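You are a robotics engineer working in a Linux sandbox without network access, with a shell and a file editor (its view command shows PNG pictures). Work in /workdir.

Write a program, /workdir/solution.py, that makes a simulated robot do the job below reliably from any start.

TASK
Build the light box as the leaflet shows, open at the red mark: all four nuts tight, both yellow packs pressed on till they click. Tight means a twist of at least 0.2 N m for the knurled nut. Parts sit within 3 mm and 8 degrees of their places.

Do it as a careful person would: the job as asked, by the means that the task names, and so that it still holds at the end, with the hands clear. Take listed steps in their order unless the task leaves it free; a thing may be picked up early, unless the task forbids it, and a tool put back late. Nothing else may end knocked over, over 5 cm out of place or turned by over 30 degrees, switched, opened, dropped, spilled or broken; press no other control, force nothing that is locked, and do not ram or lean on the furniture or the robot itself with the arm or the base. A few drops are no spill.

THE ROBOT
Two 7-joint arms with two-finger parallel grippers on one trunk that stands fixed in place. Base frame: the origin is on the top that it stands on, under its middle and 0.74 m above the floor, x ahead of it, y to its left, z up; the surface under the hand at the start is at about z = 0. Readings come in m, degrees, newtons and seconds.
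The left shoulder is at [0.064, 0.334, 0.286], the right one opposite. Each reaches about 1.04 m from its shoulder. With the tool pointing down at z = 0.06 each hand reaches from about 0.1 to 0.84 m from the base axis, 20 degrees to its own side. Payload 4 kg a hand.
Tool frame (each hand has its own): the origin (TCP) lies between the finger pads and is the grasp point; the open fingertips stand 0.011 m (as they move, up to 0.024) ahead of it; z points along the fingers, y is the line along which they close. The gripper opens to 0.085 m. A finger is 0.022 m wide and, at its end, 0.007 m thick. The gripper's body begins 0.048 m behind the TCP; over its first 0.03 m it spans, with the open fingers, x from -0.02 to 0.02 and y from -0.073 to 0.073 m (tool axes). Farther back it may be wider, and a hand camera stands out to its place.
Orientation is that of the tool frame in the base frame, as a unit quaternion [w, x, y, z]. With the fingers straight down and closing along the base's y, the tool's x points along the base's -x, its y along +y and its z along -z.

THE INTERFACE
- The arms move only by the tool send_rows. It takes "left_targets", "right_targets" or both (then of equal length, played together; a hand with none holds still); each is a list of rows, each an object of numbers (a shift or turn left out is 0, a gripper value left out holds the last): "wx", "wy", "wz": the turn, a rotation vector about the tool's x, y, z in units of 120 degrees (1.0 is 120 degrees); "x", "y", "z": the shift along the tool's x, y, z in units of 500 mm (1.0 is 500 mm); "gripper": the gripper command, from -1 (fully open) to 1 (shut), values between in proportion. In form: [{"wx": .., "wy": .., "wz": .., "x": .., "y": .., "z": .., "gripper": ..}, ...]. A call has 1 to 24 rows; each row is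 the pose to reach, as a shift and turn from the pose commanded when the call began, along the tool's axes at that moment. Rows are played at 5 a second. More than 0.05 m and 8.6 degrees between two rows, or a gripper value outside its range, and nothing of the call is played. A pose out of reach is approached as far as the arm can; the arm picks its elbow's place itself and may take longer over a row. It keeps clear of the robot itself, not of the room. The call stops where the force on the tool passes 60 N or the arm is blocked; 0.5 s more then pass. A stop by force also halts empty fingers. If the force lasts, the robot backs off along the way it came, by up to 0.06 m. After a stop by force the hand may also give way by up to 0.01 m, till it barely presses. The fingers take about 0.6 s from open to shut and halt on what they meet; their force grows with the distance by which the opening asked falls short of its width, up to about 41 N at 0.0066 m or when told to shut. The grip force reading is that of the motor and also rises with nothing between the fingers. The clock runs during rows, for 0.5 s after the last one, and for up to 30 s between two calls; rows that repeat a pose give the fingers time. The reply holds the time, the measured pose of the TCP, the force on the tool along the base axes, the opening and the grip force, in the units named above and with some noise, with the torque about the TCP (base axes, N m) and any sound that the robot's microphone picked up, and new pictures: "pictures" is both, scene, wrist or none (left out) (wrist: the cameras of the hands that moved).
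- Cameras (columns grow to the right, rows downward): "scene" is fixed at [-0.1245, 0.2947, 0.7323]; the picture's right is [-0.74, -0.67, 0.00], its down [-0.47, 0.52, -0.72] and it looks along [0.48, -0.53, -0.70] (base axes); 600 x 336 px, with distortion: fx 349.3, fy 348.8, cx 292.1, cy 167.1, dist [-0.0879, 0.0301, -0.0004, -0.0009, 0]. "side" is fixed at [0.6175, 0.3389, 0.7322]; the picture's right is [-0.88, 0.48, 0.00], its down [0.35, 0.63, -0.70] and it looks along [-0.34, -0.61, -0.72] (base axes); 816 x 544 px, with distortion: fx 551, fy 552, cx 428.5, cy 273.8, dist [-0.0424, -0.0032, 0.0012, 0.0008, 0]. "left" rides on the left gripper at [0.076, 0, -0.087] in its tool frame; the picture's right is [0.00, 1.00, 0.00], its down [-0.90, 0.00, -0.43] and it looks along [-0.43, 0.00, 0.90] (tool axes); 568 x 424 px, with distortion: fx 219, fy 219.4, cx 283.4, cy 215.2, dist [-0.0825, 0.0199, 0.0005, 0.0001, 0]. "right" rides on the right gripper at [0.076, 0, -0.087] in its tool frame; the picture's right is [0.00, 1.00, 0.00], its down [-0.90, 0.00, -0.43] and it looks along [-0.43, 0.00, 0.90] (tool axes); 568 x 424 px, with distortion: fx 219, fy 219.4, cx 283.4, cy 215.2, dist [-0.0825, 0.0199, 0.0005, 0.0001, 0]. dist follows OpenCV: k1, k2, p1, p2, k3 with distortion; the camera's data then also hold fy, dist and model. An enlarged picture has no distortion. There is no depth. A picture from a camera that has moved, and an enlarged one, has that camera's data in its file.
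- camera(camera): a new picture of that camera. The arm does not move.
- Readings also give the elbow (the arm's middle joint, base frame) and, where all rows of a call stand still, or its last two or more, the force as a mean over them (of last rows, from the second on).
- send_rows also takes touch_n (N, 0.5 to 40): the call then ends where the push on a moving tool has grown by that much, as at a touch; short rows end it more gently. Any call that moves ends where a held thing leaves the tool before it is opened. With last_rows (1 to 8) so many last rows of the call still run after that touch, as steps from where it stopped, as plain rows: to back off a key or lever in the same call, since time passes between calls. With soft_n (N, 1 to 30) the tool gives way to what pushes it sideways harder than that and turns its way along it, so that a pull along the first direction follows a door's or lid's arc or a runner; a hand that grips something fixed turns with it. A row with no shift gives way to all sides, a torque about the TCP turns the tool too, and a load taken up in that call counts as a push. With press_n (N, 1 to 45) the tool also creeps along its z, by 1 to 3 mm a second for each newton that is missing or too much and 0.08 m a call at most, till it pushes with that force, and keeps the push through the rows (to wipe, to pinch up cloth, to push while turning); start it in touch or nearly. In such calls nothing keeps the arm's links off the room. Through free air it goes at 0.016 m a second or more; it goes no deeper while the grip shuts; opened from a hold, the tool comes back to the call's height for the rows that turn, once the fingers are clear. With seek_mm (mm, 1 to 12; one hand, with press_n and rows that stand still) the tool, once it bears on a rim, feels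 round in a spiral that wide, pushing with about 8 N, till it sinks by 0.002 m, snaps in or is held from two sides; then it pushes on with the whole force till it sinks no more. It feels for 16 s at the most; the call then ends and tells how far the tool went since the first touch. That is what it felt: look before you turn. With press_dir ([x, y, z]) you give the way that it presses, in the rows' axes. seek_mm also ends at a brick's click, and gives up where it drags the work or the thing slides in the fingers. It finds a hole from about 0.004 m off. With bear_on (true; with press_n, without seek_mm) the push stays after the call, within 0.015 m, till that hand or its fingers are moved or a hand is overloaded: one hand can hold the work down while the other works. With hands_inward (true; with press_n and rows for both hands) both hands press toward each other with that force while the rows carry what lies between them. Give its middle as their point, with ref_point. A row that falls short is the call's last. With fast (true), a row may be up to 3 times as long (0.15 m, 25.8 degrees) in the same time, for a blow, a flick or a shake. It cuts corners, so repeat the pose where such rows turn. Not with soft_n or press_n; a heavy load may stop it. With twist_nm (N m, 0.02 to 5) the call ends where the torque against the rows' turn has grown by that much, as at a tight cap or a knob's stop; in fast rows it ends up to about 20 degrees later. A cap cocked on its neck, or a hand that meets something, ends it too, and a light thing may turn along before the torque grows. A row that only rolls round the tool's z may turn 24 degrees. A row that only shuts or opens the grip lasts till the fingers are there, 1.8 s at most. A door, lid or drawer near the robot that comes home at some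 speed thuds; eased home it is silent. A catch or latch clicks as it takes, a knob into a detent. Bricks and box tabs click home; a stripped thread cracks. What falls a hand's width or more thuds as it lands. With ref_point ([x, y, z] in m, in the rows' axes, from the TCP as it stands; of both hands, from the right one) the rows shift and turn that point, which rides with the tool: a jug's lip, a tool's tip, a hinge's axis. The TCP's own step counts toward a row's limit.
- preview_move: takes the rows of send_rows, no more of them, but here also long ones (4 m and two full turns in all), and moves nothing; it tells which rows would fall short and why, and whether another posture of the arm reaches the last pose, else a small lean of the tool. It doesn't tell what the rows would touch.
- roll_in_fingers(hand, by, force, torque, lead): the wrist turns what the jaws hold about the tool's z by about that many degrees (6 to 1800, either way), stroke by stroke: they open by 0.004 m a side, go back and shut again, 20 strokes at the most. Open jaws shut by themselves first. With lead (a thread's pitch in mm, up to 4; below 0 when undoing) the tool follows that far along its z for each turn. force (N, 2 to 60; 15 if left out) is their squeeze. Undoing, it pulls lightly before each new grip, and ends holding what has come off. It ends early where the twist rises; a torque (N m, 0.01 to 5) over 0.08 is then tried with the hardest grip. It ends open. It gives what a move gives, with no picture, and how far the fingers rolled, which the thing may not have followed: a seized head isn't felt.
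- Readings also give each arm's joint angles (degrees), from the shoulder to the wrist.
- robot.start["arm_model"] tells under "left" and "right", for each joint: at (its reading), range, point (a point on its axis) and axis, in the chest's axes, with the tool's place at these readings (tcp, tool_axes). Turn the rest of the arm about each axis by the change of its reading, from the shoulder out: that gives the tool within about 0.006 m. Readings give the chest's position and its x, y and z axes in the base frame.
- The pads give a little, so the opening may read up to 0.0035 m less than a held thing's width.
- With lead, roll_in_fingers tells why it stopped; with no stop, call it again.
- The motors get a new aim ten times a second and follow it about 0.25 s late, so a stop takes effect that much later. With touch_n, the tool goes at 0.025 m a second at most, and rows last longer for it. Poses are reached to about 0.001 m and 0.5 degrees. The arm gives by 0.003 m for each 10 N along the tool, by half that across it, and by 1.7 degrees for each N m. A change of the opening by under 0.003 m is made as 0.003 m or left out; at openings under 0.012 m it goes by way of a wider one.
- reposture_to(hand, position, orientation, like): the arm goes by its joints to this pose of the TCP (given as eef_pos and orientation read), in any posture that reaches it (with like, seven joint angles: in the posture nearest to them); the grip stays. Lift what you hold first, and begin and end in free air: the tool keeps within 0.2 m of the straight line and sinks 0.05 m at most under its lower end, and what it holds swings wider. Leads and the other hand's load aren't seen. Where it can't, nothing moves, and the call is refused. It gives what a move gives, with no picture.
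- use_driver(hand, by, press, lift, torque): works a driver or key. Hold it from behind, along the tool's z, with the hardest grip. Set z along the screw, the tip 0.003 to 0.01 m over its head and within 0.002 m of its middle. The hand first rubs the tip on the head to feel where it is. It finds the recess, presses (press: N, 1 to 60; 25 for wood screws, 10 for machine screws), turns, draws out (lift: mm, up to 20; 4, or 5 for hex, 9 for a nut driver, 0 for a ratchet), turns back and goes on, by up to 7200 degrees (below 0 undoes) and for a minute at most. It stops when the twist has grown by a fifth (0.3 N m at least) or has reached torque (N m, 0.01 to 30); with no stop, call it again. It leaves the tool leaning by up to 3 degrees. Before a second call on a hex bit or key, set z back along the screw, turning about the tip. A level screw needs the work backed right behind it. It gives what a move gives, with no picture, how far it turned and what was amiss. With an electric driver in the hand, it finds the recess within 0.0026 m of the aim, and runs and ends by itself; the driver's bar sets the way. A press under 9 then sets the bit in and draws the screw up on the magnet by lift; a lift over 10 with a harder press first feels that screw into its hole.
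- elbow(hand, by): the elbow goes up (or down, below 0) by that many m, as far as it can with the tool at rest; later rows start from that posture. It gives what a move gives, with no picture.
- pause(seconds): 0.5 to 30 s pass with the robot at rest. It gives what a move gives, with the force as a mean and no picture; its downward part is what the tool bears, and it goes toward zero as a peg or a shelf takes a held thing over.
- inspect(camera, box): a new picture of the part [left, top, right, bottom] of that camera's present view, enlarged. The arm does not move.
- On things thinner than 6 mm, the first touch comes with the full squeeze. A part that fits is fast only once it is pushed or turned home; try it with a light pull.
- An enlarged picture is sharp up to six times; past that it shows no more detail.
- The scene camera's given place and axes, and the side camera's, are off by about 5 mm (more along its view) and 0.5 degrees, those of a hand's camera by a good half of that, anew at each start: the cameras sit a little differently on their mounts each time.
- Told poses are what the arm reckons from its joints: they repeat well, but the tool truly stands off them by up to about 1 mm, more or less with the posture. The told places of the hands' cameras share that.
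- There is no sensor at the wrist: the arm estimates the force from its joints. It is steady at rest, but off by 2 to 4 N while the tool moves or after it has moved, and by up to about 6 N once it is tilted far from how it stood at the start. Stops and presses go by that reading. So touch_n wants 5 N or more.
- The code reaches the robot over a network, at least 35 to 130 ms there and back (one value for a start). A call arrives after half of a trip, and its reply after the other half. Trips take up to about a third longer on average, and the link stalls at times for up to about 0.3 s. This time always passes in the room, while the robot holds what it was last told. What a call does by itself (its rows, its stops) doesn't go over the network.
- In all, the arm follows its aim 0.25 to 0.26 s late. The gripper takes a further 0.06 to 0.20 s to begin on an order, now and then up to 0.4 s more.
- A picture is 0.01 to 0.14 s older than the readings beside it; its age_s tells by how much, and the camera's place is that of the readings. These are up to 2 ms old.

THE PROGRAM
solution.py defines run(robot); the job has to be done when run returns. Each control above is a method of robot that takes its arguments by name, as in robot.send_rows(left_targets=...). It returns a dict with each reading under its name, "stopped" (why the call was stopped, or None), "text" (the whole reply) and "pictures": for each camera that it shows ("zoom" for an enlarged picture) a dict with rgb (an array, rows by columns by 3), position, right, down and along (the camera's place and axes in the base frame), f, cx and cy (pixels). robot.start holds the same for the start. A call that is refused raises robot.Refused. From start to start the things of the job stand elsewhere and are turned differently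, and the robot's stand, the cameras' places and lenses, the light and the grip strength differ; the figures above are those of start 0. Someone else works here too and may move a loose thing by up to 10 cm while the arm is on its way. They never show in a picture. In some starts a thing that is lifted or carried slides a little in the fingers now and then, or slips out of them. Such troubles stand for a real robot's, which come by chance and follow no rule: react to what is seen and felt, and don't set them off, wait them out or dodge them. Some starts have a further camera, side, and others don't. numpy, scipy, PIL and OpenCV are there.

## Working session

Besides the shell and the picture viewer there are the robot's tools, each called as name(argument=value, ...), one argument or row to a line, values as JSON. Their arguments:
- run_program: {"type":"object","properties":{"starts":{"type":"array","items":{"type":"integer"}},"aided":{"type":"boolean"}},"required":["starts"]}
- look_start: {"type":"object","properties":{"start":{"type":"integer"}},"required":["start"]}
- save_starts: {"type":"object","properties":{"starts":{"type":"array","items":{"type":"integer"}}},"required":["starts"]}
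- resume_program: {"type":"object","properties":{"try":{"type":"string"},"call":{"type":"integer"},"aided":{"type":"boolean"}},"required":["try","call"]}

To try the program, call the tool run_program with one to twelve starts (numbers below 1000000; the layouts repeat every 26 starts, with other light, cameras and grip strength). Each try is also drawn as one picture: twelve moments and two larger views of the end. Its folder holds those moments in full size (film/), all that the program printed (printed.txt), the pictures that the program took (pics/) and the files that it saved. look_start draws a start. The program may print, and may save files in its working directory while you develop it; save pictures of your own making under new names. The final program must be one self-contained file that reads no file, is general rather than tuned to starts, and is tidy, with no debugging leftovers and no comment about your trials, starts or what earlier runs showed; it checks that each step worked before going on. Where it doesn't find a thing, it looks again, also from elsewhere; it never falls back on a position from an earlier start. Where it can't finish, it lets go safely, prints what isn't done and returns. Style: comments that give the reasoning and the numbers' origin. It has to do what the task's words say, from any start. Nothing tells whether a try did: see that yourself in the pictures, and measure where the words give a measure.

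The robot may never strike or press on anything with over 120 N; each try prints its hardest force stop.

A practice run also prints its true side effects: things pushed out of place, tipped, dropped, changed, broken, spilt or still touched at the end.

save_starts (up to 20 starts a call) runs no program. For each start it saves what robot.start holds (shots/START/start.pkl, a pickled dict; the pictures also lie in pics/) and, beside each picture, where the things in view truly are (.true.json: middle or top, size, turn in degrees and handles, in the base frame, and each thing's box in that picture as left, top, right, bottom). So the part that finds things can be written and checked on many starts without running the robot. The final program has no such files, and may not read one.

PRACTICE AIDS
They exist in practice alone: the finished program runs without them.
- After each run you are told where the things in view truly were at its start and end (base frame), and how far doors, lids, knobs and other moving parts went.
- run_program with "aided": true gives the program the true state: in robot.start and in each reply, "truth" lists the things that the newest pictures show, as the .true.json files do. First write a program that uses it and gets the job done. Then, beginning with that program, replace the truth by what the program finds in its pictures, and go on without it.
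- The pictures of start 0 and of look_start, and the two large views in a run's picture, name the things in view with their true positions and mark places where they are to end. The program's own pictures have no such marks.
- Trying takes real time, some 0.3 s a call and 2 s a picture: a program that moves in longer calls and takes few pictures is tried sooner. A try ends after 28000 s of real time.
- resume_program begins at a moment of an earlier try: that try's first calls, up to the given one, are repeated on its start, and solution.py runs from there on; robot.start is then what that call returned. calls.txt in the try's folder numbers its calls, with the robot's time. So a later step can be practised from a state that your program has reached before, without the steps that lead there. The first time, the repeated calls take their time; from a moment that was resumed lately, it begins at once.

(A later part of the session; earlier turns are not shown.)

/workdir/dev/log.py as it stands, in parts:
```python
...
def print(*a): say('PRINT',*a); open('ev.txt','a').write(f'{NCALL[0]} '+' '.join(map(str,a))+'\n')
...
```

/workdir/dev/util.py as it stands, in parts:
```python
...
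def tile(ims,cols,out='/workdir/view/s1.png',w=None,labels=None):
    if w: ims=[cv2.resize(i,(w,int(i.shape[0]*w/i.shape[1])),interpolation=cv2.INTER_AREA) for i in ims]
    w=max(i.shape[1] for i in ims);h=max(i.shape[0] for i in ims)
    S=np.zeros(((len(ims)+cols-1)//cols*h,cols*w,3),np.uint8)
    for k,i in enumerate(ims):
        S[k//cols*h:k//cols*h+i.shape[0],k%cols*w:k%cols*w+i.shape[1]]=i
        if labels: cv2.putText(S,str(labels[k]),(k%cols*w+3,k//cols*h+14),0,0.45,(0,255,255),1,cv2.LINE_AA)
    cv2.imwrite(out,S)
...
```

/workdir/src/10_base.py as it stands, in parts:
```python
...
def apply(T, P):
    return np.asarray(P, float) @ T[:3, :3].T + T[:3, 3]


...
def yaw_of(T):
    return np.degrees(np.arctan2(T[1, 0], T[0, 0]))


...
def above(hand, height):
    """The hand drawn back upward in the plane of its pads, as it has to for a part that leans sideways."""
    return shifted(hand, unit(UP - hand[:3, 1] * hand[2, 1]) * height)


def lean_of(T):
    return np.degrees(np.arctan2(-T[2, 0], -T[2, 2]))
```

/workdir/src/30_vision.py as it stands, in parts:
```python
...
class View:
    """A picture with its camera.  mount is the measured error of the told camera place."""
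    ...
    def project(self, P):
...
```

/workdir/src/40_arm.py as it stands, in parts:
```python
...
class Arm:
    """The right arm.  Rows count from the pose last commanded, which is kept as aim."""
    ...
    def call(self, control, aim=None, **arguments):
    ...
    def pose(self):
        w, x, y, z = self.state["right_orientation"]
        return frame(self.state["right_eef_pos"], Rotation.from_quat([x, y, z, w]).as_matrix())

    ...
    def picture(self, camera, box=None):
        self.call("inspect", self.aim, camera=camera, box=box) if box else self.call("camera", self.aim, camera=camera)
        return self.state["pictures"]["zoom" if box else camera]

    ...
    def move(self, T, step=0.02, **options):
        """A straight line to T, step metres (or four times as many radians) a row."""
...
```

```bash
cd /workdir; cat src/80_build.py
```

```text
# ---------------------------------------------------------------- building

class Step:
    """One part of the leaflet.  entry is the height at which it meets its guide; it
    counts as in place if it stops less than slack above its place (in the base's frame)."""

    def __init__(self, kind, place, entry, slack):
        self.kind, self.place, self.entry, self.slack = kind, place, entry, slack * MM


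# The red mark is on the base's -y side.  A nut meets its thread 6.6 mm above its place,
# a pack its contacts 2.4 mm above; each slack is well under what a part on a rim would show.
LEAFLET = ([Step(PUCK, flat(0, 0, RECESS_FLOOR, 0), PLATE, 3)]
           + [Step(POST, flat(x, y, PLATE, 0), ROD_TOP, 32) for x, y in RODS]
           + [Step(BACKDROP, flat(0, 0.065, PLATE, 0), POST_TOP, 30)]
           + [Step(DIFFUSER, flat(x, 0, PLATE, 90), POST_TOP, 30) for x in (0.09, -0.09)]
           + [Step(RAIL, flat(x, 0, POST_TOP, 90), ROD_TOP, 9) for x in (0.09, -0.09)]
           + [Step(BAR, flat(0, y, RAIL_TOP, 0), ROD_TOP, 9) for y in (0.065, -0.065)]
           + [Step(NUT, flat(x, y, BAR_TOP, 0), ROD_TOP, 9) for x, y in RODS]
           + [Step(PACK, flat(0, y, BAR_TOP, 0), BAR_TOP + 4 * MM, 5.5) for y in (0.065, -0.065)])
THREAD = 6.6 * MM
MARK = np.c_[rectangle(12 * MM, 2 * MM, 0, -0.074), [PLATE] * 4]


class Builder(Worker):
    """Works through the leaflet."""

    def __init__(self, robot):
        super().__init__(robot)
        self.todo, self.surveys, self.clicked, self.at_first = list(LEAFLET), 0, False, None

    def overlook(self):
        """Pictures of the whole work place, each time from somewhat other places."""
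        room, aside = self.room, circle(0.05, n=5)[2 * self.surveys % 5] * (self.surveys > 0)
        self.surveys += 1
        views = []
        if self.wood is None:
            self.travel(hand_pose([0.42, -0.17, 0.35], 0))
            views.append(self.look())
            self.wood = wood_tint(views[0])
            room.wall = Clutter(views, self.wood, []).wall
        right, middle, left = room.wall + 0.15, room.wall + 0.42, min(room.wall + 0.66, 0.08)
        for place in ((0.45, right), (0.45, middle), (0.42, left), (0.22, left), (0.22, middle), (0.22, right)):
            # Close to the shoulder the elbow swings back, where it may meet the wall.
            poses = [hand_pose([*(place + aside + [ahead, 0]), 0.35], 0) for ahead in np.arange(5) * 0.025]
            self.travel(max(poses, key=lambda T: min(room.clearance([T], self.arm.opening, self.load())[0], 0.015)))
            views.append(self.look())
        return views

    def find_base(self, views):
        """The plate looks the same from both ends; the red mark tells them apart
        at first, and later the way that it stood before."""
        room = self.room
        guesses = [t.pose for t in sightings(views, self.wood, BASE, 0, [], 3)] + ([] if room.base is None else [room.base])
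        if room.base is not None:
            guesses = [T @ rot("z", 180 * (T[:3, 0] @ room.base[:3, 0] < 0)) for T in guesses]
        found = max((fit(views, room.box(), T, on_table(6 * MM, 3)) for T in guesses), key=lambda f: f.quality, default=Fit(None))
        if found.quality < 0.5:
            raise Trouble("the base isn't in sight")
        if room.base is None:
            ends = [found.pose, found.pose @ rot("z", 180)]
            red = [colour_at(views, self.wood, "mark", apply(T, MARK)) for T in ends]
            if max(red) < 3 * min(red) + 0.02:
                raise Trouble("the red mark can't be made out")
            found.pose = ends[np.argmax(red)]
        room.base = found.pose

    def survey(self):
        """Find the base, the parts that are still to go in, and what else stands around."""
        room = self.room
        self.arm.reposture(PARKED, "left")
        views = self.overlook()
        self.find_base(views)
        if not self.calibrated:
            self.calibrate()
            for view in views:
                view.mount = self.mount
            # Tall things first, since they hide the low ones.
            for kind in (POST, BACKDROP, DIFFUSER, RAIL, BAR, PUCK, PACK, NUT):
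                room.loose += detect(views, self.wood, kind, self.missing(kind), [Thing(BASE, room.base)] + room.loose)
            self.at_first = views, [Thing(BASE, room.base), *map(copy, room.loose)]
        else:
            room.loose = [t for t in room.loose if self.unmoved(t, views)]
        room.clutter = Clutter(views, self.wood, room.bodies())
        room.wall = room.clutter.wall
        if self.missing(self.todo[0].kind):
            self.recover(self.todo[0], views)
            room.clutter = Clutter(views, self.wood, room.bodies())

    def unmoved(self, thing, views):
        found = rated(views, self.wood, thing, standing(thing.kind, 2 * MM, 1), self.room.bodies(thing))
        return found.quality > 0.68 and np.linalg.norm(found.middle - thing.middle) < 4 * MM

    def missing(self, kind):
        return sum(step.kind is kind for step in self.todo) - sum(t.kind.name == kind.name for t in self.room.loose)

    def doubted(self, thing):
        """The thing, marked down if it lies inside a known body, or if the first survey showed it
        where no part was, as it does a bottle of the part's colour or a drawing on the leaflet."""
        views, parts = self.at_first
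        then = rated(views, self.wood, thing, askew(thing.kind, 3 * MM, 3), [(t.kind.shape, t.pose) for t in parts])
        old = then.quality > LIKELY and not any(overlap(thing, t) for t in parts if t.kind.name == thing.kind.name)
        P = apply(thing.pose, np.vstack([thing.kind.skin, thing.kind.skin * [1, 1, 0.5]]))
        inside = any(s.distance(apply(inv(T), P)).min() < -3 * MM for shape, T in self.room.bodies() for s in shape.solids)
        return Thing(thing.kind, thing.pose, thing.quality - 0.25 * old - 0.5 * inside)

    def recover(self, step, views):
        """Look for parts that were dropped or moved: on the table, the base and the holders, and at their place in the box."""
        room, kind, missing = self.room, step.kind, self.missing(step.kind)
        guesses = hunt(views, self.wood, kind, (0, 0.012, max(0.022, step.place[2, 3])), room.bodies(), missing + 3)
        guesses = best_first(map(self.doubted, guesses))[:5]
        sure, found = [t for t in guesses if t.quality > 0.7], []
        for guess in sure + [Thing(kind, room.base @ step.place, 0)] + [t for t in guesses[len(sure):] if t.quality > 0.3]:
            if sum(t.quality > SEEN for t in found) < missing:
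                found = best_first(found + [self.doubted(self.examine(guess))])
        room.loose += [t for t in found if t.quality > LIKELY][:missing]

    def fetch(self, step):
        """Take up the handiest part for this step; returns its place, turned to suit the hand.
        One that has fallen over or onto the base goes first, since it may be in the way of the others."""
        room, kind = self.room, step.kind
        things, goals = [t for t in room.loose if t.kind.name == kind.name], [room.base @ step.place]
        raised_again = list(filter(None, [self.stand_up(t) for t in things if t.kind is not kind]))
        things = raised_again or [t for t in room.loose if t.kind is kind]
        if not things:
            raise Trouble(f"no {kind.name} is in sight that the hand can get at")
        cost, plan, thing = min((room.plan(t, goals, kind) + (t,) for t in things),
                                key=lambda option: option[0] - 20 * overlap(option[2], Thing(BASE, room.base)))
        if cost > 12 and kind not in PANELS and self.relay(thing, room.free_spots(thing, kind), kind, cost - 4):
            cost, plan = room.plan(thing, goals, kind)
        if plan is None:
            raise Trouble(f"the hand can't get at the {kind.name}")
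        grip, thing.pose, target = plan
        self.take(thing, grip)
        return inv(room.base) @ target

    def guide(self, kind, place):
        """What leads the part to its place: the recess, the bar, or the rod or post at the camera's end.
        Returns its shape, its pose on the base, points that the camera must see, and its play."""
        if kind is PUCK:
            return RECESS, frame(), RECESS.points[::6, 0], on_table(3 * MM)
        if kind is PACK:
            return BAR.shape, shifted(place, -UP * BAR.height), PACK.corners[::2] * 1.2 + UP * BAR.height, on_table(3 * MM, 1)
        end = apply(place, self.grasp[:3, 0] * [kind.length / 2, 0, 0])
        x, y = min(RODS, key=lambda rod: np.linalg.norm(rod - end[:2]))
        if kind in PANELS:
            return POST.shape, frame((x, y, PLATE)), POST.corners[1::2], on_table(2 * MM, 3)
        tip = Solid(rectangle(8 * MM, 8 * MM), max(place[2, 3], POST_TOP), ROD_TOP)
        return rods_shape([(0, 0)]), frame((x, y, 0)), tip.corners, on_table(2 * MM)

    def hover(self, place, points):
        """Hold the part over its place, no farther back or aside than it takes to see these points past it."""
        room = self.room
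        hand = raised(room.base @ place @ self.grasp, self.load())

        def merit(T):
            free = reachable(T) and room.clearance([T], self.arm.opening, self.load())[0] > 5 * MM
            return free, self.foresee(T).shows(points).sum()

        steps = [(0, 0), (12, 0), (25, 0), (40, 0)] + [(back, side) for back in (0, 25) for side in (25, -25, 45, -45)]
        self.travel(max((shifted(hand, upright(hand)[:3, :2] @ [-back, side] * MM) for back, side in steps), key=merit))

    def sight(self, kind, place, again):
        """Measure both the held part and its guide; returns the hand's pose for the seated part.
        One camera sees both from one spot, so most of its error drops out."""
        room = self.room
        shape, at, points, play = self.guide(kind, place)
        self.hover(place, apply(room.base @ at, points))
        self.gauge()
        slide = np.abs(untwist(self.taken @ inv(self.grasp))) > np.repeat([2 * MM, 0.7 * DEG], 3)
        if kind in PANELS and (again or slide.any()):
            self.show()
            self.hover(place, apply(room.base @ at, points))
        found = fit([self.look()], room.box(), room.base, on_table(6 * MM, 2))
        if found.quality < 0.4:
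            raise Trouble("the base isn't where it was")
        room.base = found.pose
        guess = room.base @ at
        others = [(s, T) for s, T in room.bodies() if s is not BASE.shape and (s is not shape or apart(T, guess) > 5 * MM)]
        found = fit([self.look(apply(guess, points), 10)], shape, guess, play, others)
        return shifted(room.base @ place, (found.pose - guess)[:3, 3] * (found.quality > 0.5)) @ self.grasp

    def lower(self, step, seat):
        """Down toward the seat, by touch; whether the part got there.  If not, the hand is back above the guide."""
        arm = self.arm
        entry = shifted(seat, UP * (step.entry - step.place[2, 3]))
        if arm.pose[2, 3] > entry[2, 3] + 0.012:
            arm.move(shifted(entry, UP * (arm.aim[2, 3] - entry[2, 3])), 0.015)
            if arm.move(shifted(entry, UP * 0.02), 0.02, touch_n=12):
                raise Trouble(f"the {step.kind.name} met something above its place")
        caught = arm.move(shifted(entry, UP * 0.004), 0.008, touch_n=8) or arm.move(shifted(entry, -UP * 0.005), MM, touch_n=5)
        # Once it is in its guide, friction may stop it on the way, so try a little harder.  A panel would only pivot.
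        for force in (8,) if step.kind in PANELS else (8, 12, 16):
            if not caught and arm.pose[2, 3] > seat[2, 3] + step.slack:
                arm.move(shifted(seat, -UP * 0.002), 0.003, touch_n=force)
        # A panel that stops short has slid in the jaws, or has pivoted and stands askew in its grooves.
        short = arm.pose[2, 3] - seat[2, 3]
        if short < step.slack and (short < 6 * MM or step.kind not in PANELS or self.spot(step)):
            return True
        arm.move(shifted(arm.aim, UP * (entry[2, 3] + 0.008 - arm.aim[2, 3])), 0.005)
        return False

    def insert(self, step, place):
        """Guides leave about a millimetre of play.  If the part lands on a rim, measure
        again, since it may have slid in the jaws, and then feel round that far."""
        ring = circle(2.6 * MM, n=6)[[0, 3, 1, 4, 2, 5]]
        for attempt, (x, y) in enumerate([(0, 0), (0, 0), *ring]):
            if self.lower(step, shifted(self.sight(step.kind, place, attempt > 0), (x, y, 0))):
                return
        raise Trouble(f"the {step.kind.name} doesn't go into its place")

    def spot(self, step):
        """The part of this step if the hand camera, from above its place, sees it there; else None."""
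        room, kind = self.room, step.kind
        T = shifted(room.base @ step.place, UP * THREAD * (kind is NUT))
        view = self.look(apply(T, kind.corners), 14, MM / 3, at_held=True)
        found = fit([view], kind.shape, T, on_table(2 * MM, 0 if kind.round else 1) + [(Z, 3 * MM)], room.bodies())
        colour = colour_at([view], self.wood, kind.name, apply(found.pose, kind.skin), room.bodies())
        # The empty recess has the puck's outline, and the bare bar has edges like a pack's.
        least_edges, least_colour = {PUCK: (0.5, 0.1), PACK: (0.4, 0.22), RAIL: (0.75, 0),
                                     BAR: (0.75, 0.1), BACKDROP: (0.75, 0)}.get(kind, (0.6, 0))
        return Thing(kind, found.pose) if found.quality > least_edges and colour >= least_colour else None

    def in_place(self, step, thing):
        """Whether a part that was found after a mishap has stayed in its place or slid into it."""
        kind, off = step.kind, inv(self.room.base @ step.place) @ thing.pose
        miss = apply(off, UP * kind.height / 2) - UP * kind.height / 2
        miss[2] -= np.clip(miss[2], 0, THREAD * (kind is NUT))
        straight = off[2, 2] > np.cos(4 * DEG) and (kind.round or abs(wrap(yaw_of(off), kind.symmetry)) < 4)
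        return thing.kind is kind and straight and np.linalg.norm(miss) < 2.5 * MM and (self.clicked or kind is not PACK)

    def press_home(self):
        """Push the held pack on with 50 N at most; whether it clicked."""
        arm = self.arm
        arm.heard = ""
        # The arm gives 3 mm for each 10 N, so each row adds under 7 N.
        for _ in range(12):
            if "snap" in arm.heard or arm.force > 46 or arm.play([shifted(arm.aim, -UP * 0.002)]):
                break
        arm.play([shifted(arm.aim, UP * arm.force * 0.3 * MM)])
        # A pack that stands a light pull is home even if its click went unheard.
        self.clicked = "snap" in arm.heard or arm.move(shifted(arm.pose, UP * 0.008), MM, touch_n=6)
        return self.clicked

    def press_on(self, step, place):
        """A pack that has tumbled doesn't show which way up it is.  On its side it is 2 mm narrower in
        the jaws, and upside down it won't click; then it is rolled over on the table for another try."""
        on_side = self.arm.opening < PACK.width - MM
        for _ in range(0 if on_side else 2):
            self.insert(step, place)
            if self.press_home():
                return
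        self.put_back()
        self.held.kind = ON_SIDE if on_side else UPSIDE_DOWN
        self.stand_up(self.held)
        raise Trouble("the pack lay on its side" if on_side else "the pack didn't click")

    def tighten(self, nut):
        """Run a nut down its thread (1 mm pitch, six turns) with an upright hand centred on it.  The wrist's
        torque reading is coarse, so ask for well over 0.2 N m and take a stop only when it repeats."""
        arm, p = self.arm, nut.pose[:3, 3]
        nut.pose, grip = flat(*p, azimuth(p)), Grip(NUT)
        grip.coming = shifted(grip.coming, UP * 0.002)
        self.reach_for(nut, grip)
        stops = 0
        for _ in range(9):
            stopped = arm.call("roll_in_fingers", hand="right", by=720, lead=1.0, torque=0.38, force=25)
            stops = stops + 1 if stopped and "torque" in stopped else 0
            if stops == 2 or stopped and not stops:
                break
        self.rise()
        if stops < 2:
            raise Trouble("the nut didn't get tight")

    def build(self, step):
        room, kind = self.room, step.kind
        part = next((t for t in room.loose if self.in_place(step, t)), None)
        if part:
            room.loose.remove(part)
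        else:
            (self.press_on if kind is PACK else self.insert)(step, self.fetch(step))
            self.release()
            part = self.spot(step)
            if part is None:
                raise Trouble(f"the {kind.name} isn't seen in its place")
        if kind is NUT:
            self.tighten(part)
        room.built.append(Thing(kind, step.place))
        self.clicked = False

    def put_back(self):
        """Empty the hand: where the part came from, or else on open table."""
        if self.arm.holding:
            kind = self.held.kind
            try:
                self.set_down(self.held.pose, kind)
            except Dropped:
                raise
            except Trouble:
                for T in self.room.free_spots(self.held, kind, 1)[:1]:
                    self.set_down(T, kind)

    def work(self):
        """After any trouble the hand is emptied and the table surveyed anew before the step is tried again."""
        failures, unsure = 0, True
        while self.todo and failures < 10:
            # The hand's shape is drawn a little large, so as a last resort it may seem to graze things.
            self.room.least_gap = 2 * MM if failures < 3 else -3 * MM
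            try:
                if unsure:
                    self.put_back()
                    self.survey()
                self.build(self.todo[0])
            except (Trouble, ValueError, cv2.error) as trouble:
                # A picture on which a fit breaks down is cured in the same way, by looking again.
                print(f"{self.todo[0].kind.name}: {trouble}")
                failures, unsure = failures + 1, True
            else:
                self.todo.pop(0)
                failures, unsure = 0, False

    def review(self):
        """The names of the parts on top of the box that a last look doesn't show in their places."""
        room, middle = self.room, self.room.base[:3, 3]
        unseen = [t for t in room.built if t.pose[2, 3] >= POST_TOP]
        # A finger may hide a part, so look again with the wrist turned.
        for turn in (0, 45, -45):
            if unseen:
                self.travel(hand_pose(middle + UP * 0.3, azimuth(middle) + turn))
                view = self.look(apply(room.base, BASE.corners) + UP * BAR_TOP, 14)
                unseen = [t for t in unseen
                          if fit([view], t.kind.shape, room.base @ t.pose, on_table(3 * MM), room.bodies(t)).quality < 0.4]
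        return [t.kind.name for t in unseen]

    def leave(self):
        """Empty the hand, take it well clear of everything and tell how the job stands."""
        undone = [step.kind.name for step in self.todo]
        with suppress(Trouble):
            self.put_back()
            undone = undone or self.review()
        with suppress(Trouble):
            self.travel(hand_pose([0.35, -0.17, 0.35], 0))
        print("not done: " + ", ".join(undone) if undone else "the light box is built")


def run(robot):
    builder = Builder(robot)
    try:
        builder.work()
    finally:
        builder.leave()
```

```bash
cd /workdir; cat build.sh; cat dev/log.py; cat resumes.sh; cat dev/inj.py; cat dev/ck.py; cat dev/ed.py
```

```text
#!/bin/bash
# build.sh [dev files...] : src/*.py + the given files -> solution.py
cat /workdir/src/*.py "$@" > /workdir/solution.py && python -m py_compile /workdir/solution.py

# ---- development harness
import pickle,time,os,base64,zlib,sys,traceback
HARD={}; NFIT=[0]; NCALL=[0]; TRUTH=[None]; W=[None]; CLOCK=[0]
def say(*a): open('log.txt','a').write(' '.join(str(np.round(x,4)) if isinstance(x,(float,np.ndarray)) else str(x) for x in a)+'\n')
def mm(v): return '('+' '.join('%.1f'%x for x in np.r_[v[:3]*1e3,np.degrees(v[3:])])+')'
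def short(T): return '[%.1f %.1f %.1f %.1f°]'%(*(T[:3,3]*1e3),yaw_of(T))
_print=print
def print(*a): say('PRINT',*a); open('ev.txt','a').write(f'{NCALL[0]} '+' '.join(map(str,a))+'\n')
def overlay_pic(tag,view,shape,pose,others,q):
    n=NFIT[0]; NFIT[0]+=1
    im=np.ascontiguousarray(np.clip(view.rgb[...,::-1],0,255).astype(np.uint8))
    uv,_,_=outline_in(view,shape,pose,np.eye(6)[:1],others)
    for u,v in uv: cv2.circle(im,(int(u*8),int(v*8)),7,(255,0,255),-1,cv2.LINE_AA,3)
    os.makedirs('fits',exist_ok=True); cv2.putText(im,f'{n} {tag} {q:.2f}',(4,18),0,.6,(0,255,255),2); cv2.imwrite(f'fits/{n:03d}.jpg',im,[1,80])
    return n,len(uv)
_fit=fit
def fit(views,shape,T,freedom,others=()):
    f=_fit(views,shape,T,freedom,others); fr=sys._getframe(1); who=fr.f_code.co_name
    if who=='rated': who=fr.f_back.f_code.co_name
    if who not in('detect','<genexpr>','<listcomp>','hunt','unmoved'):
        n,c=overlay_pic(who,views[0],shape,f.pose,others,f.quality)
        say('  FIT',n,who,'pic',getattr(views[0],'number',None),'q %.2f n %d'%(f.quality,c),mm(untwist(inv(T)@f.pose)))
    return f
LASTC=[0]; _colour_at=colour_at
def colour_at(*a,**k): LASTC[0]=_colour_at(*a,**k); return LASTC[0]
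class Spy:
    def __init__(s,robot): s.r=robot; s.start=robot.start; s.Refused=robot.Refused
    def __getattr__(s,c):
        def call(**k):
            NCALL[0]+=1
            try: t=getattr(s.r,c)(**k)
            except s.Refused as e: say(NCALL[0],c,'REFUSED',e); raise
            CLOCK[0]=t.get('clock',CLOCK[0])
            if c in('camera','inspect','preview_move'):
                TRUTH[0]=t.get('truth')
                for p in t['pictures'].values(): p['number']=NCALL[0]
                return t
            rows=k.get('right_targets',[])
            o=' '.join(f'{a}={round(b,4) if isinstance(b,float) else b}' for a,b in k.items() if a not in('right_targets','like','position','orientation','hand'))
            if rows and 'gripper' in rows[0]: o+='grip %.2f'%rows[0]['gripper']
            known=('eef_pos','orientation','contact_force','wrist_torque','grip_width','grip_force','joint angles','elbow')
            extra=' | '.join(l for l in t['text'].split('\n') if not l.startswith(tuple(h+'_'+q for h in('left','right') for q in known)+('chest','clock','stopped','right joints allow','head pan','left_mean','right_mean','hardest','stops so','left joints allow')) and l!=t['stopped'])
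            for l in t['text'].split('\n'):
                if l.startswith(('hardest','stops so')) and HARD.get(l[:5])!=l: HARD[l[:5]]=l; extra+=' !! '+l
            w_,x_,y_,z_=t['right_orientation']; off=np.linalg.norm(links(posture(frame(t['right_eef_pos'],Rotation.from_quat([x_,y_,z_,w_]).as_matrix())))[0][:3,3]-t['right_elbow'])
            if off>.05 and NCALL[0]>1: extra+=' ELBOW %.0f %s'%(off*1e3,t['right_joint angles'])
            say(NCALL[0],c[:4],len(rows),o,'t',t['clock'],'p',' '.join('%.1f'%(x*1e3) for x in t['right_eef_pos']),'F',t['right_contact_force'],'w %.1f'%(t['right_grip_width']*1e3),t['right_grip_force'],(t['stopped'] or '')[:90],extra,*([t['right_wrist_torque'],t['right_joint angles'][6]] if c[:4]=='roll' else []))
            return t
        return call
_vi=View.__init__
def _init(s,picture,*a,**k): _vi(s,picture,*a,**k); s.number=picture.get('number')
View.__init__=_init
def kname(k): return 'pack/2' if k is ON_SIDE else 'pack/3' if k is UPSIDE_DOWN else k.name+('' if k is k.stances[0] else '/%d'%k.stances.index(k))
KINDS={kname(s):s for k in list(globals().values()) if isinstance(k,Kind) for s in k.stances+[k]}
class Pk(pickle.Pickler):
    def persistent_id(s,o):
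        if isinstance(o,Kind): return ('kind',kname(o))
        if isinstance(o,Step): return ('step',LEAFLET.index(o))
        if isinstance(o,Spy): return ('spy',0)
    def reducer_override(s,o):
        if isinstance(o,type) and o.__name__ in globals() and globals()[o.__name__] is o: return (eval,(f'__import__("builtins").G[{o.__name__!r}]',))
        return NotImplemented
import builtins,io; builtins.G=globals()
def save(w,name):
    rgb=w.wide.rgb; w.wide.rgb=None; st=w.arm.state; w.arm.state={}; cls={id(c):(c,c.gaps) for c in (w.room.clutter,) if c}; af=w.at_first; w.at_first=af and ([],af[1])
    for c,g in cls.values(): c.gaps=np.int8(np.clip(g/.002,-100,100))
    b=io.BytesIO(); Pk(b).dump((NCALL[0],w.__dict__)); w.wide.rgb=rgb; w.arm.state=st; w.at_first=af
    for c,g in cls.values(): c.gaps=g
    os.makedirs('ck',exist_ok=True); open(f'ck/{NCALL[0]}.pkl','wb').write(zlib.compress(b.getvalue())); say('CHECKPOINT',NCALL[0],name)
def make(robot):
    spy=Spy(robot)
    if 'RESUME' not in globals(): return Builder(spy)
    class Up(pickle.Unpickler):
        def persistent_load(s,p): return KINDS[p[1]] if p[0]=='kind' else LEAFLET[p[1]] if p[0]=='step' else spy
    NCALL[0],d=Up(io.BytesIO(zlib.decompress(base64.b64decode(RESUME)))).load()
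    r=robot.pause(seconds=.5); r2=robot.camera(camera='right'); NCALL[0]+=2
    spy.start={**robot.start,**r,'pictures':r2['pictures']}
    w=Builder(spy); w.__dict__.update(d); w.arm.state=dict(spy.start)
    for c in {w.room.clutter}-{None}: c.gaps=c.gaps*.002
    return w
def after(cls,name,fn,before=None):
    old=getattr(cls,name)
    def new(s,*a,**k):
        if before: before(s,*a)
        r=old(s,*a,**k)
        if fn: fn(s,r,*a)
        return r
    setattr(cls,name,new)
after(Builder,'build',None,lambda w,step,*a:save(w,'STEP %d %s'%(LEAFLET.index(step),step.kind.name)))
after(Builder,'survey',lambda w,r:say('SURVEY base',short(w.room.base),'wall %.3f'%w.room.wall,'mount',mm(untwist(w.mount)),*[kname(t.kind)+short(t.pose) for t in w.room.loose]))
after(Worker,'take',None,lambda w,t,g:say('TAKE',kname(t.kind),short(t.pose),'lean %.0f'%lean_of(g.shut),'at',mm(g.shut[:3,3]),'turn %.0f %.0f'%(yaw_of(g.shut),yaw_of(g.coming))))
def near_truth(p):
    c=[(np.linalg.norm(t['centre']-p),i,t) for i,t in enumerate(TRUTH[0] or []) if t['name']!='light box base']
    if c and min(c)[0]<.04: t=min(c)[2]; return 'TRUE-EST',mm(t['centre']-p),'tilt',t['tilt']
    return ()
after(Worker,'gauge',lambda w,r:say('  GAUGE',mm(untwist(w.taken@inv(w.grasp))),*near_truth(apply(w.arm.pose@inv(w.grasp),UP*w.held.kind.height/2))))
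after(Builder,'spot',lambda w,r,step:say('SPOT',sys._getframe(2).f_code.co_name,step.kind.name,'colour %.2f'%LASTC[0],*near_truth(apply(w.room.base@step.place,UP*step.kind.height/2))))
after(Builder,'lower',lambda w,r,step,seat:say('LOWER',step.kind.name,r,mm(w.arm.pose[:3,3]-seat[:3,3])))
def dump(views,name,extra): pickle.dump(([{k:v for k,v in x.__dict__.items() if k not in('rgb','blockers','_slopes')}|{'rgb':np.uint8(x.rgb),'hand':x.blockers[0][1]} for x in views],extra),open(name,'wb'))
def tell(t): return '%s q %.2f %s tilt %.0f'%(kname(t.kind),t.quality,mm(t.middle),np.degrees(np.arccos(min(t.pose[2,2],1))))
_hunt=hunt
def hunt(views,wood,kind,feet,others,count,guesses=()):
    r=_hunt(views,wood,kind,feet,others,count,guesses)
    if W[0] is None: return r
    if guesses:
        n=[overlay_pic('examine '+kname(r[0].kind),v,r[0].kind.shape,r[0].pose,others,r[0].quality)[0] for v in views]
        say('EXAMINE',n,tell(guesses[0]),'->',tell(r[0]),*near_truth(r[0].middle)); open('ev.txt','a').write('   exam %d %s %s\n'%(n[0],tell(r[0]),' '.join(map(str,near_truth(r[0].middle)))))
        dump(views,f'exam{n[0]}.pkl',(W[0].arm.opening,wood,kname(guesses[0].kind),guesses[0].pose,[(kname(t.kind),t.pose) for t in W[0].room.loose]+[(kname(t.kind),W[0].room.base@t.pose) for t in W[0].room.built]+[('base',W[0].room.base)],TRUTH[0]))
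    else: say('HUNT',*[tell(t)+';' for t in r[:5]])
    return r
after(Worker,'examine',lambda w,r,g:say('EXAMINED',tell(r),*near_truth(r.middle)))
after(Builder,'doubted',lambda w,r,t:sys._getframe(2).f_code.co_name=='recover' and say('DOUBTED %.2f'%r.quality))
after(Worker,'show',lambda w,r:say('  SHOWN',*near_truth(apply(w.arm.pose@inv(w.grasp),UP*w.held.kind.height/2))))
after(Worker,'relay',lambda w,r,t,spots,st,worth:say('RELAY',kname(t.kind),kname(st),worth,r))
after(Room,'plan',lambda room,r,t,*a:say('  PLAN',kname(t.kind),mm(t.middle),'cost %.1f'%r[0]))
def odd(w,views):
    if 'truth' not in w.arm.robot.start: return
    for t in w.arm.robot.r.camera(camera='scene')['truth']:
        if t['tilt']>6: say('ODD',t); open('ev.txt','a').write(f"   odd {t['name']} tilt {t['tilt']} {t['centre']}\n")
    NCALL[0]+=1
    dump(views,f'views{NCALL[0]}.pkl',w.arm.opening)
after(Builder,'overlook',odd)
def score(robot):
    if 'truth' not in robot.start: return ''
    seen={}
    for cam in('scene','right'):
        for t in robot.camera(camera=cam)['truth']: seen[(t['name'],*t['centre'])]=t
    b=[t for t in seen.values() if t['name']=='light box base']
    if not b: return 'nobase'
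    B=flat(*b[0]['centre'][:2],0,b[0]['yaw'])
    for t in seen.values(): say('END',t['name'],mm(apply(inv(B),t['centre'])),'yaw',round(wrap(t['yaw']-b[0]['yaw'])),'tilt',t['tilt'],t['foot_top_z'],{k:v for k,v in t.items() if k not in('name','centre','size','yaw','tilt','foot_top_z')} or '')
def run(robot):
    w=W[0]=make(robot)
    try: (main if 'main' in globals() else Builder.work)(w)
    except Exception: say(traceback.format_exc()); _print('CRASH',traceback.format_exc()[-300:])
    if 'main' not in globals(): w.leave()
    score(robot)
    _print('left',len(w.todo),'calls',NCALL[0],'t',CLOCK[0],'events',len(open('ev.txt').readlines()) if os.path.exists('ev.txt') else 0)

#!/bin/bash
# resumes.sh STEPS RUN:CALL ... : one solution.py for several resumes (picked by clock); STEPS=0 runs to the end
python - "$@" > /tmp/resume.py <<'P'
import sys,base64
print("\nRESUMES={")
for a in sys.argv[2:]:
    run,call=a.split(':'); d=f'/workdir/runs/{run}'
    n=int(call)-sum(' REFUSED ' in l and int(l.split()[0])<=int(call) for l in open(d+'/log.txt'))
    t=[float(l.split()[1]) for l in open(d+'/calls.txt') if l.split()[0]==str(n)][0]
    print("%r:%r,"%(t,base64.b64encode(open(f'{d}/ck/{call}.pkl','rb').read()).decode())); sys.stderr.write(f'{run} resume at {n}\n')
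print('''}
_make=make
def make(robot):
    global RESUME
    RESUME=RESUMES[min(RESUMES,key=lambda t,c=robot.pause(seconds=.5)['clock']:abs(t-c))]; w=_make(robot); NCALL[0]+=1; return w''')
if int(sys.argv[1]): print(f'def main(w):\n    w.todo=w.todo[:{sys.argv[1]}]; w.work(); w.leave()')
P
/workdir/build.sh /workdir/dev/log.py /tmp/resume.py

# ---- injected slips: POOL of kind names, COUNT of them per start; the jaws open a little at a random moment after the take
INJ=globals().get('INJ'); _fetch=Builder.fetch
BOX=globals().get('BOX',.1); SWING=globals().get('SWING',.18)
def fetch(w,step):
    global INJ
    place=_fetch(w,step); arm=w.arm; kind=step.kind
    rng=np.random.default_rng(int(abs(arm.pose[0,3])*1e6))
    if INJ is None:
        ix=[i for i,s in enumerate(LEAFLET) if s.kind.name in POOL]
        INJ=[int(i) for i in rng.choice(ix,COUNT,replace=False)]; say('INJ',INJ)
    if LEAFLET.index(step) in INJ:
        INJ.remove(LEAFLET.index(step))
        T=raised(arm.aim,w.load()); phase='rise'; u=rng.random(); goal=raised(w.room.base@place@w.grasp,w.load())
        if u<BOX: phase='box'; w.travel(shifted(goal,(*rng.normal(0,.006,2),0))); T=arm.aim
        elif u<BOX+SWING:
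            phase='swing'; w.rise(); S=links(posture(arm.aim)+(posture(goal)-posture(arm.aim))*rng.uniform(.1,.8))[1]
            with suppress(Refused):
                if min(w.room.clearance([S],arm.opening,w.load()))>.01: w.travel(S)
            T=arm.aim
        else: T=shifted(arm.aim,(T-arm.aim)[:3,3]*rng.random())
        s={NUT:25,PACK:20,PUCK:15,BAR:4,RAIL:4,POST:3}.get(kind,.8)
        S=T@rot('y',np.clip(rng.normal(0,s),-45,45))@rot('x',np.clip(rng.normal(0,s/2 if kind not in(BAR,RAIL) else 10),-25,25))
        arm.move(T,.015)
        if reachable(S) and min(w.room.clearance([S],arm.opening,w.load()))>.01: arm.reposture(S)
        p=(arm.pose@inv(w.grasp))[:3,3]; arm.grip(arm.holding+.008); arm.call('pause',arm.aim,seconds=1.5)
        arm.grip(.04); w.rise(); save(w,'DROPPED')
        raise Dropped(f'INJECTED {phase} {mm(p)}')
    return place
Builder.fetch=fetch
exec(open('/workdir/dev/util.py').read()); exec(src()); exec(open('/workdir/dev/log.py').read().replace("def say(*a): open('log.txt','a').write(","def say(*a): sys.stdout.write("))
print=_print; fit=_fit
def ck(run,n):
    class Up(pickle.Unpickler):
        def persistent_load(s,p): return KINDS[p[1]] if p[0]=='kind' else LEAFLET[p[1]] if p[0]=='step' else None
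    _,d=Up(io.BytesIO(zlib.decompress(open(f'/workdir/runs/{run}/ck/{n}.pkl','rb').read()))).load()
    w=Builder.__new__(Builder); w.__dict__.update(d)
    w.room.least_gap=.002; w.furniture=getattr(w,'furniture',None)
    for c in {w.room.clutter,w.furniture}-{None}: c.gaps=c.gaps*.002
    return w
def heights(w):
    h=(w.room.clutter.gaps<=0).sum(2); im=cv2.applyColorMap(np.uint8(h*4),cv2.COLORMAP_TURBO); im[h==0]=0
    return cv2.resize(im[::-1,::-1],None,fx=3,fy=3,interpolation=0)
def views_of(f):
    d,op=pickle.load(open(f,'rb')); vs=[]
    for x in d:
        v=View.__new__(View); v.__dict__.update(x); v.rgb=np.float32(v.rgb); v._slopes={}; v.blockers=[(finger_shape(op if isinstance(op,float) else op[0]),x['hand'])]; vs.append(v)
    return vs,op
def exam(f):
    vs,(op,wood,kn,pose,bodies,truth)=views_of(f)
    return vs,wood,Thing(KINDS[kn],pose),[(KINDS[k].shape,T) for k,T in bodies],truth
def picmap(r):
    calls=[int(l.split()[0]) for l in open(r+'/calls.txt') if l.split()[-1] in('inspect','camera')]
    for ref in [int(l.split()[0]) for l in open(r+'/log.txt') if ' REFUSED ' in l]: calls=[c+(c>=ref) for c in calls]
    pics=sorted((f for f in glob.glob(r+'/pics/*.png') if not f.split('/')[-1].startswith('000')),key=lambda f:int(f.split('/')[-1].split('_')[0]))
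    return dict(zip(calls,pics))
def sub(p,a,b):
    p='/workdir/'+p; s=open(p).read(); assert s.count(a)==1,(p,a,s.count(a)); open(p,'w').write(s.replace(a,b))
def between(p,a,b,new):
    p='/workdir/'+p; s=open(p).read(); assert s.count(a)==1,(p,a,s.count(a)); i=s.index(a); j=s.index(b,i) if b else len(s); open(p,'w').write(s[:i]+new+s[j:])
```

```bash
cd /workdir; cat > dev/x21.py <<'E'

def run(robot):
    arm=Arm(robot); arm.call('pause',seconds=.5); arm.aim=arm.pose
    print(arm.pose[:3,3],arm.opening,lean_of(arm.pose),yaw_of(arm.pose))
    wide=View(arm.picture('side'))
    uv=wide.project(apply(arm.pose,[(0.06,0,-0.03)]))[0]
    box=[int(np.clip(uv[0]-105,0,606)),int(np.clip(uv[1]-70,0,404))]; box+= [box[0]+210,box[1]+140]
    for k in range(6):
        arm.picture('side',box); arm.picture('right',[140,40,424,252])
        arm.move(above(arm.aim,0.015),0.008); print(arm.pose[2,3],arm.state['right_contact_force'],arm.heard)
E
./build.sh dev/x21.py
```

```text
(no output)
```

resume_program(
  try="047_start56",
  call=187,
  aided=true,
)

```text
start 56: the program ran to its end; ended at 532 s after 20 calls; force stops 0; side effects: size sample2 tipped; size sample2 was pushed out of place; box post1 is still touched; picture: runs/048_start56/film.png
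truly, at the start (base frame, m): light box base middle [0.358, -0.296, 0.078], turned -87.0 degrees; grooved post middle [0.431, -0.448, 0.065], turned -75.0 degrees; grooved post middle [0.449, -0.516, 0.065], turned -75.0 degrees; grooved post middle [0.369, -0.465, 0.065], turned -75.0 degrees; grooved post middle [0.388, -0.533, 0.065], turned -75.0 degrees; diffuser panel middle [0.36, -0.064, 0.059], turned -79.0 degrees; diffuser panel middle [0.399, -0.057, 0.059], turned -79.0 degrees; backdrop panel middle [0.438, -0.049, 0.059], turned -79.0 degrees; sample puck middle [0.307, -0.627, 0.012], turned 115.0 degrees; top rail middle [0.191, 0.002, 0.016], turned -130.0 degrees; light bar middle [0.164, -0.272, 0.02], turned -79.0 degrees; top rail middle [0.234, -0.033, 0.016], turned -130.0 degrees; light bar middle [0.217, -0.261, 0.02], turned -79.0 degrees; knurled nut middle [0.058, -0.481, 0.008], turned 103.0 degrees; knurled nut middle [0.175, -0.424, 0.008], turned -73.0 degrees; knurled nut middle [0.239, -0.433, 0.008], turned -107.0 degrees
truly, at the end (base frame, m): light box base middle [0.358, -0.296, 0.078], turned -87.0 degrees; grooved post middle [0.431, -0.448, 0.065], turned -75.0 degrees; grooved post middle [0.232, 0.139, 0.152], turned 144.0 degrees; grooved post middle [0.288, -0.209, 0.069], turned -87.0 degrees; grooved post middle [0.388, -0.533, 0.065], turned -75.0 degrees; diffuser panel middle [0.36, -0.064, 0.059], turned -79.0 degrees; diffuser panel middle [0.399, -0.057, 0.059], turned -79.0 degrees; backdrop panel middle [0.438, -0.049, 0.059], turned -79.0 degrees; sample puck middle [0.358, -0.296, 0.02], turned 44.0 degrees; top rail middle [0.191, 0.002, 0.016], turned -130.0 degrees; light bar middle [0.167, -0.279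, 0.02], turned -78.0 degrees; top rail middle [0.234, -0.033, 0.016], turned -130.0 degrees; light bar middle [0.217, -0.262, 0.02], turned -79.0 degrees; knurled nut middle [0.058, -0.481, 0.008], turned 103.0 degrees; knurled nut middle [0.239, -0.433, 0.008], turned -107.0 degrees; knurled nut middle [0.289, -0.561, 0.008], turned -108.0 degrees
[0.2184 0.1062 0.0784] 0.0241 -36.66136914941022 69.26200967902096
0.0934 [-1.6, -0.2, 0.4] 
0.1082 [-2.3, 1.0, -1.4] 
0.1231 [-2.9, -0.2, -1.0] 
0.1384 [-3.3, -0.6, 0.3] 
0.1536 [-1.8, -0.9, -1.4] 
0.1685 [-2.2, -0.5, -0.8]
```

```bash
cd /workdir; ./build.sh; ls runs/048_start56/pics | grep png | tr '\n' ' '; cat > /tmp/v.py <<'E'
exec(open('/workdir/dev/util.py').read())
fs=sorted(glob.glob('/workdir/runs/048_start56/pics/*_zoom.png'))[-12:]
tile([cv2.imread(f) for f in fs],4,w=440,labels=[f[-12:] for f in fs])
E
python3 /tmp/v.py
```

```text
225_side.png 226_zoom.png 227_zoom.png 229_zoom.png 230_zoom.png 232_zoom.png 233_zoom.png 235_zoom.png 236_zoom.png 238_zoom.png 239_zoom.png 241_zoom.png 242_zoom.png 
```

View /workdir/view/s1.png

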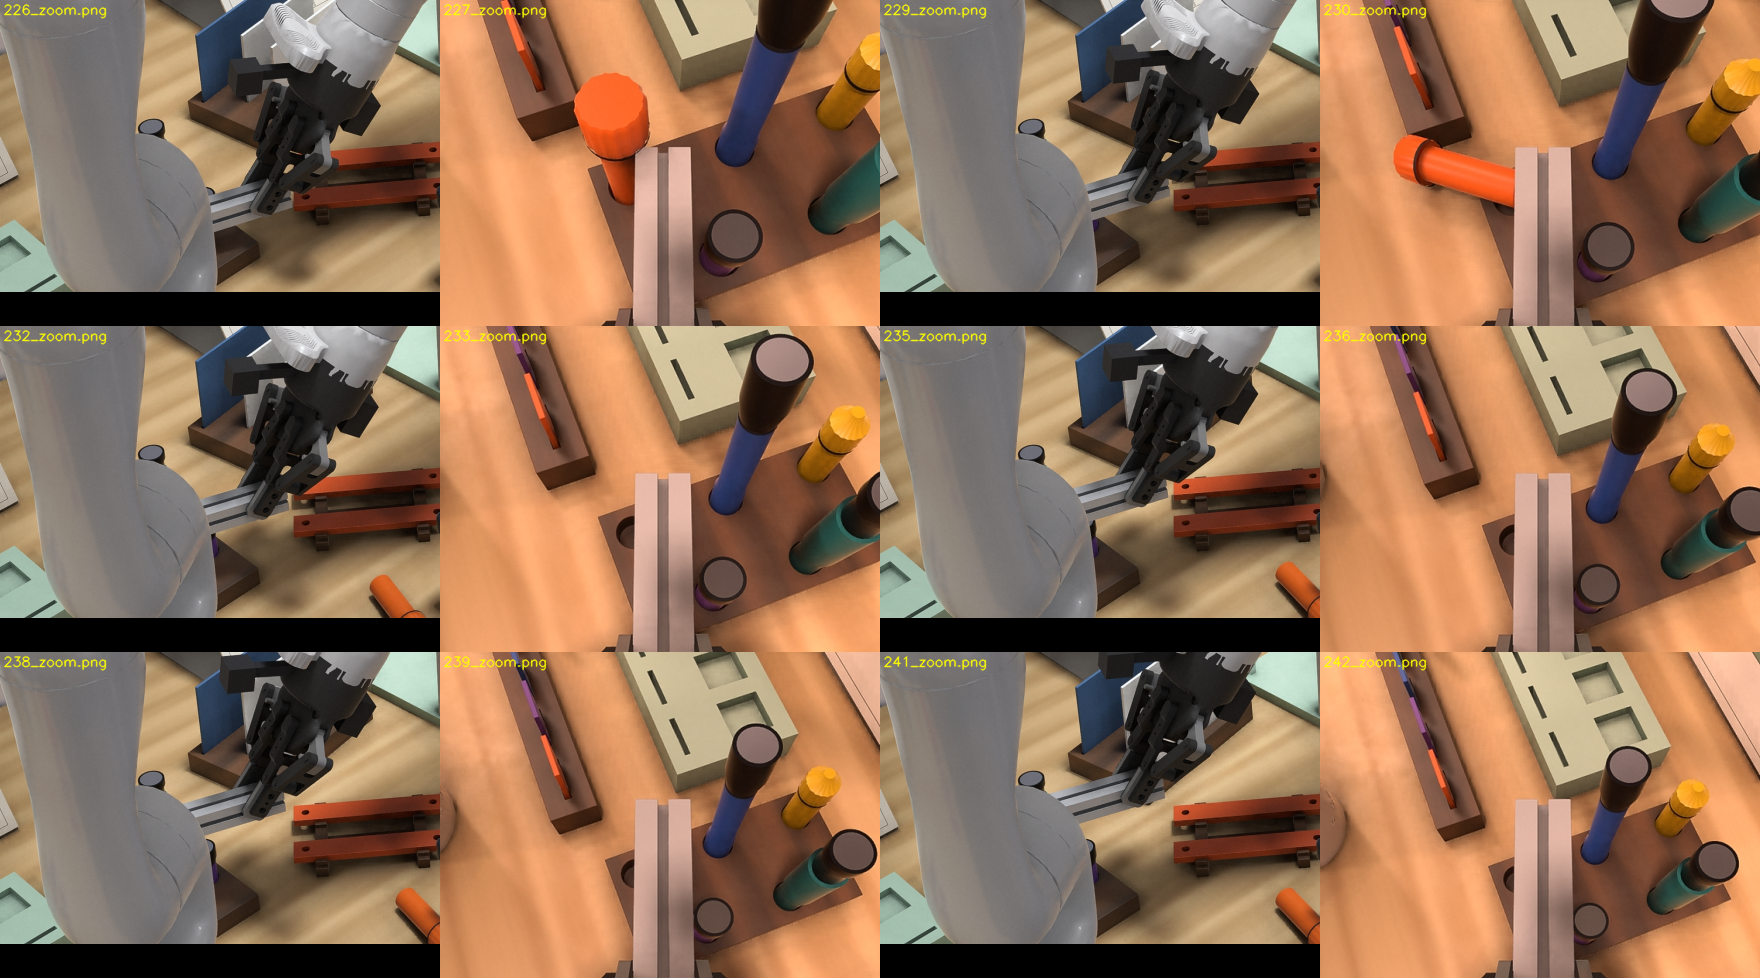

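```bash
cd /workdir; ./build.sh dev/log.py; df -h /workdir | tail -1
```

```text
/dev/vda        252G   13G   69G  16% /
```

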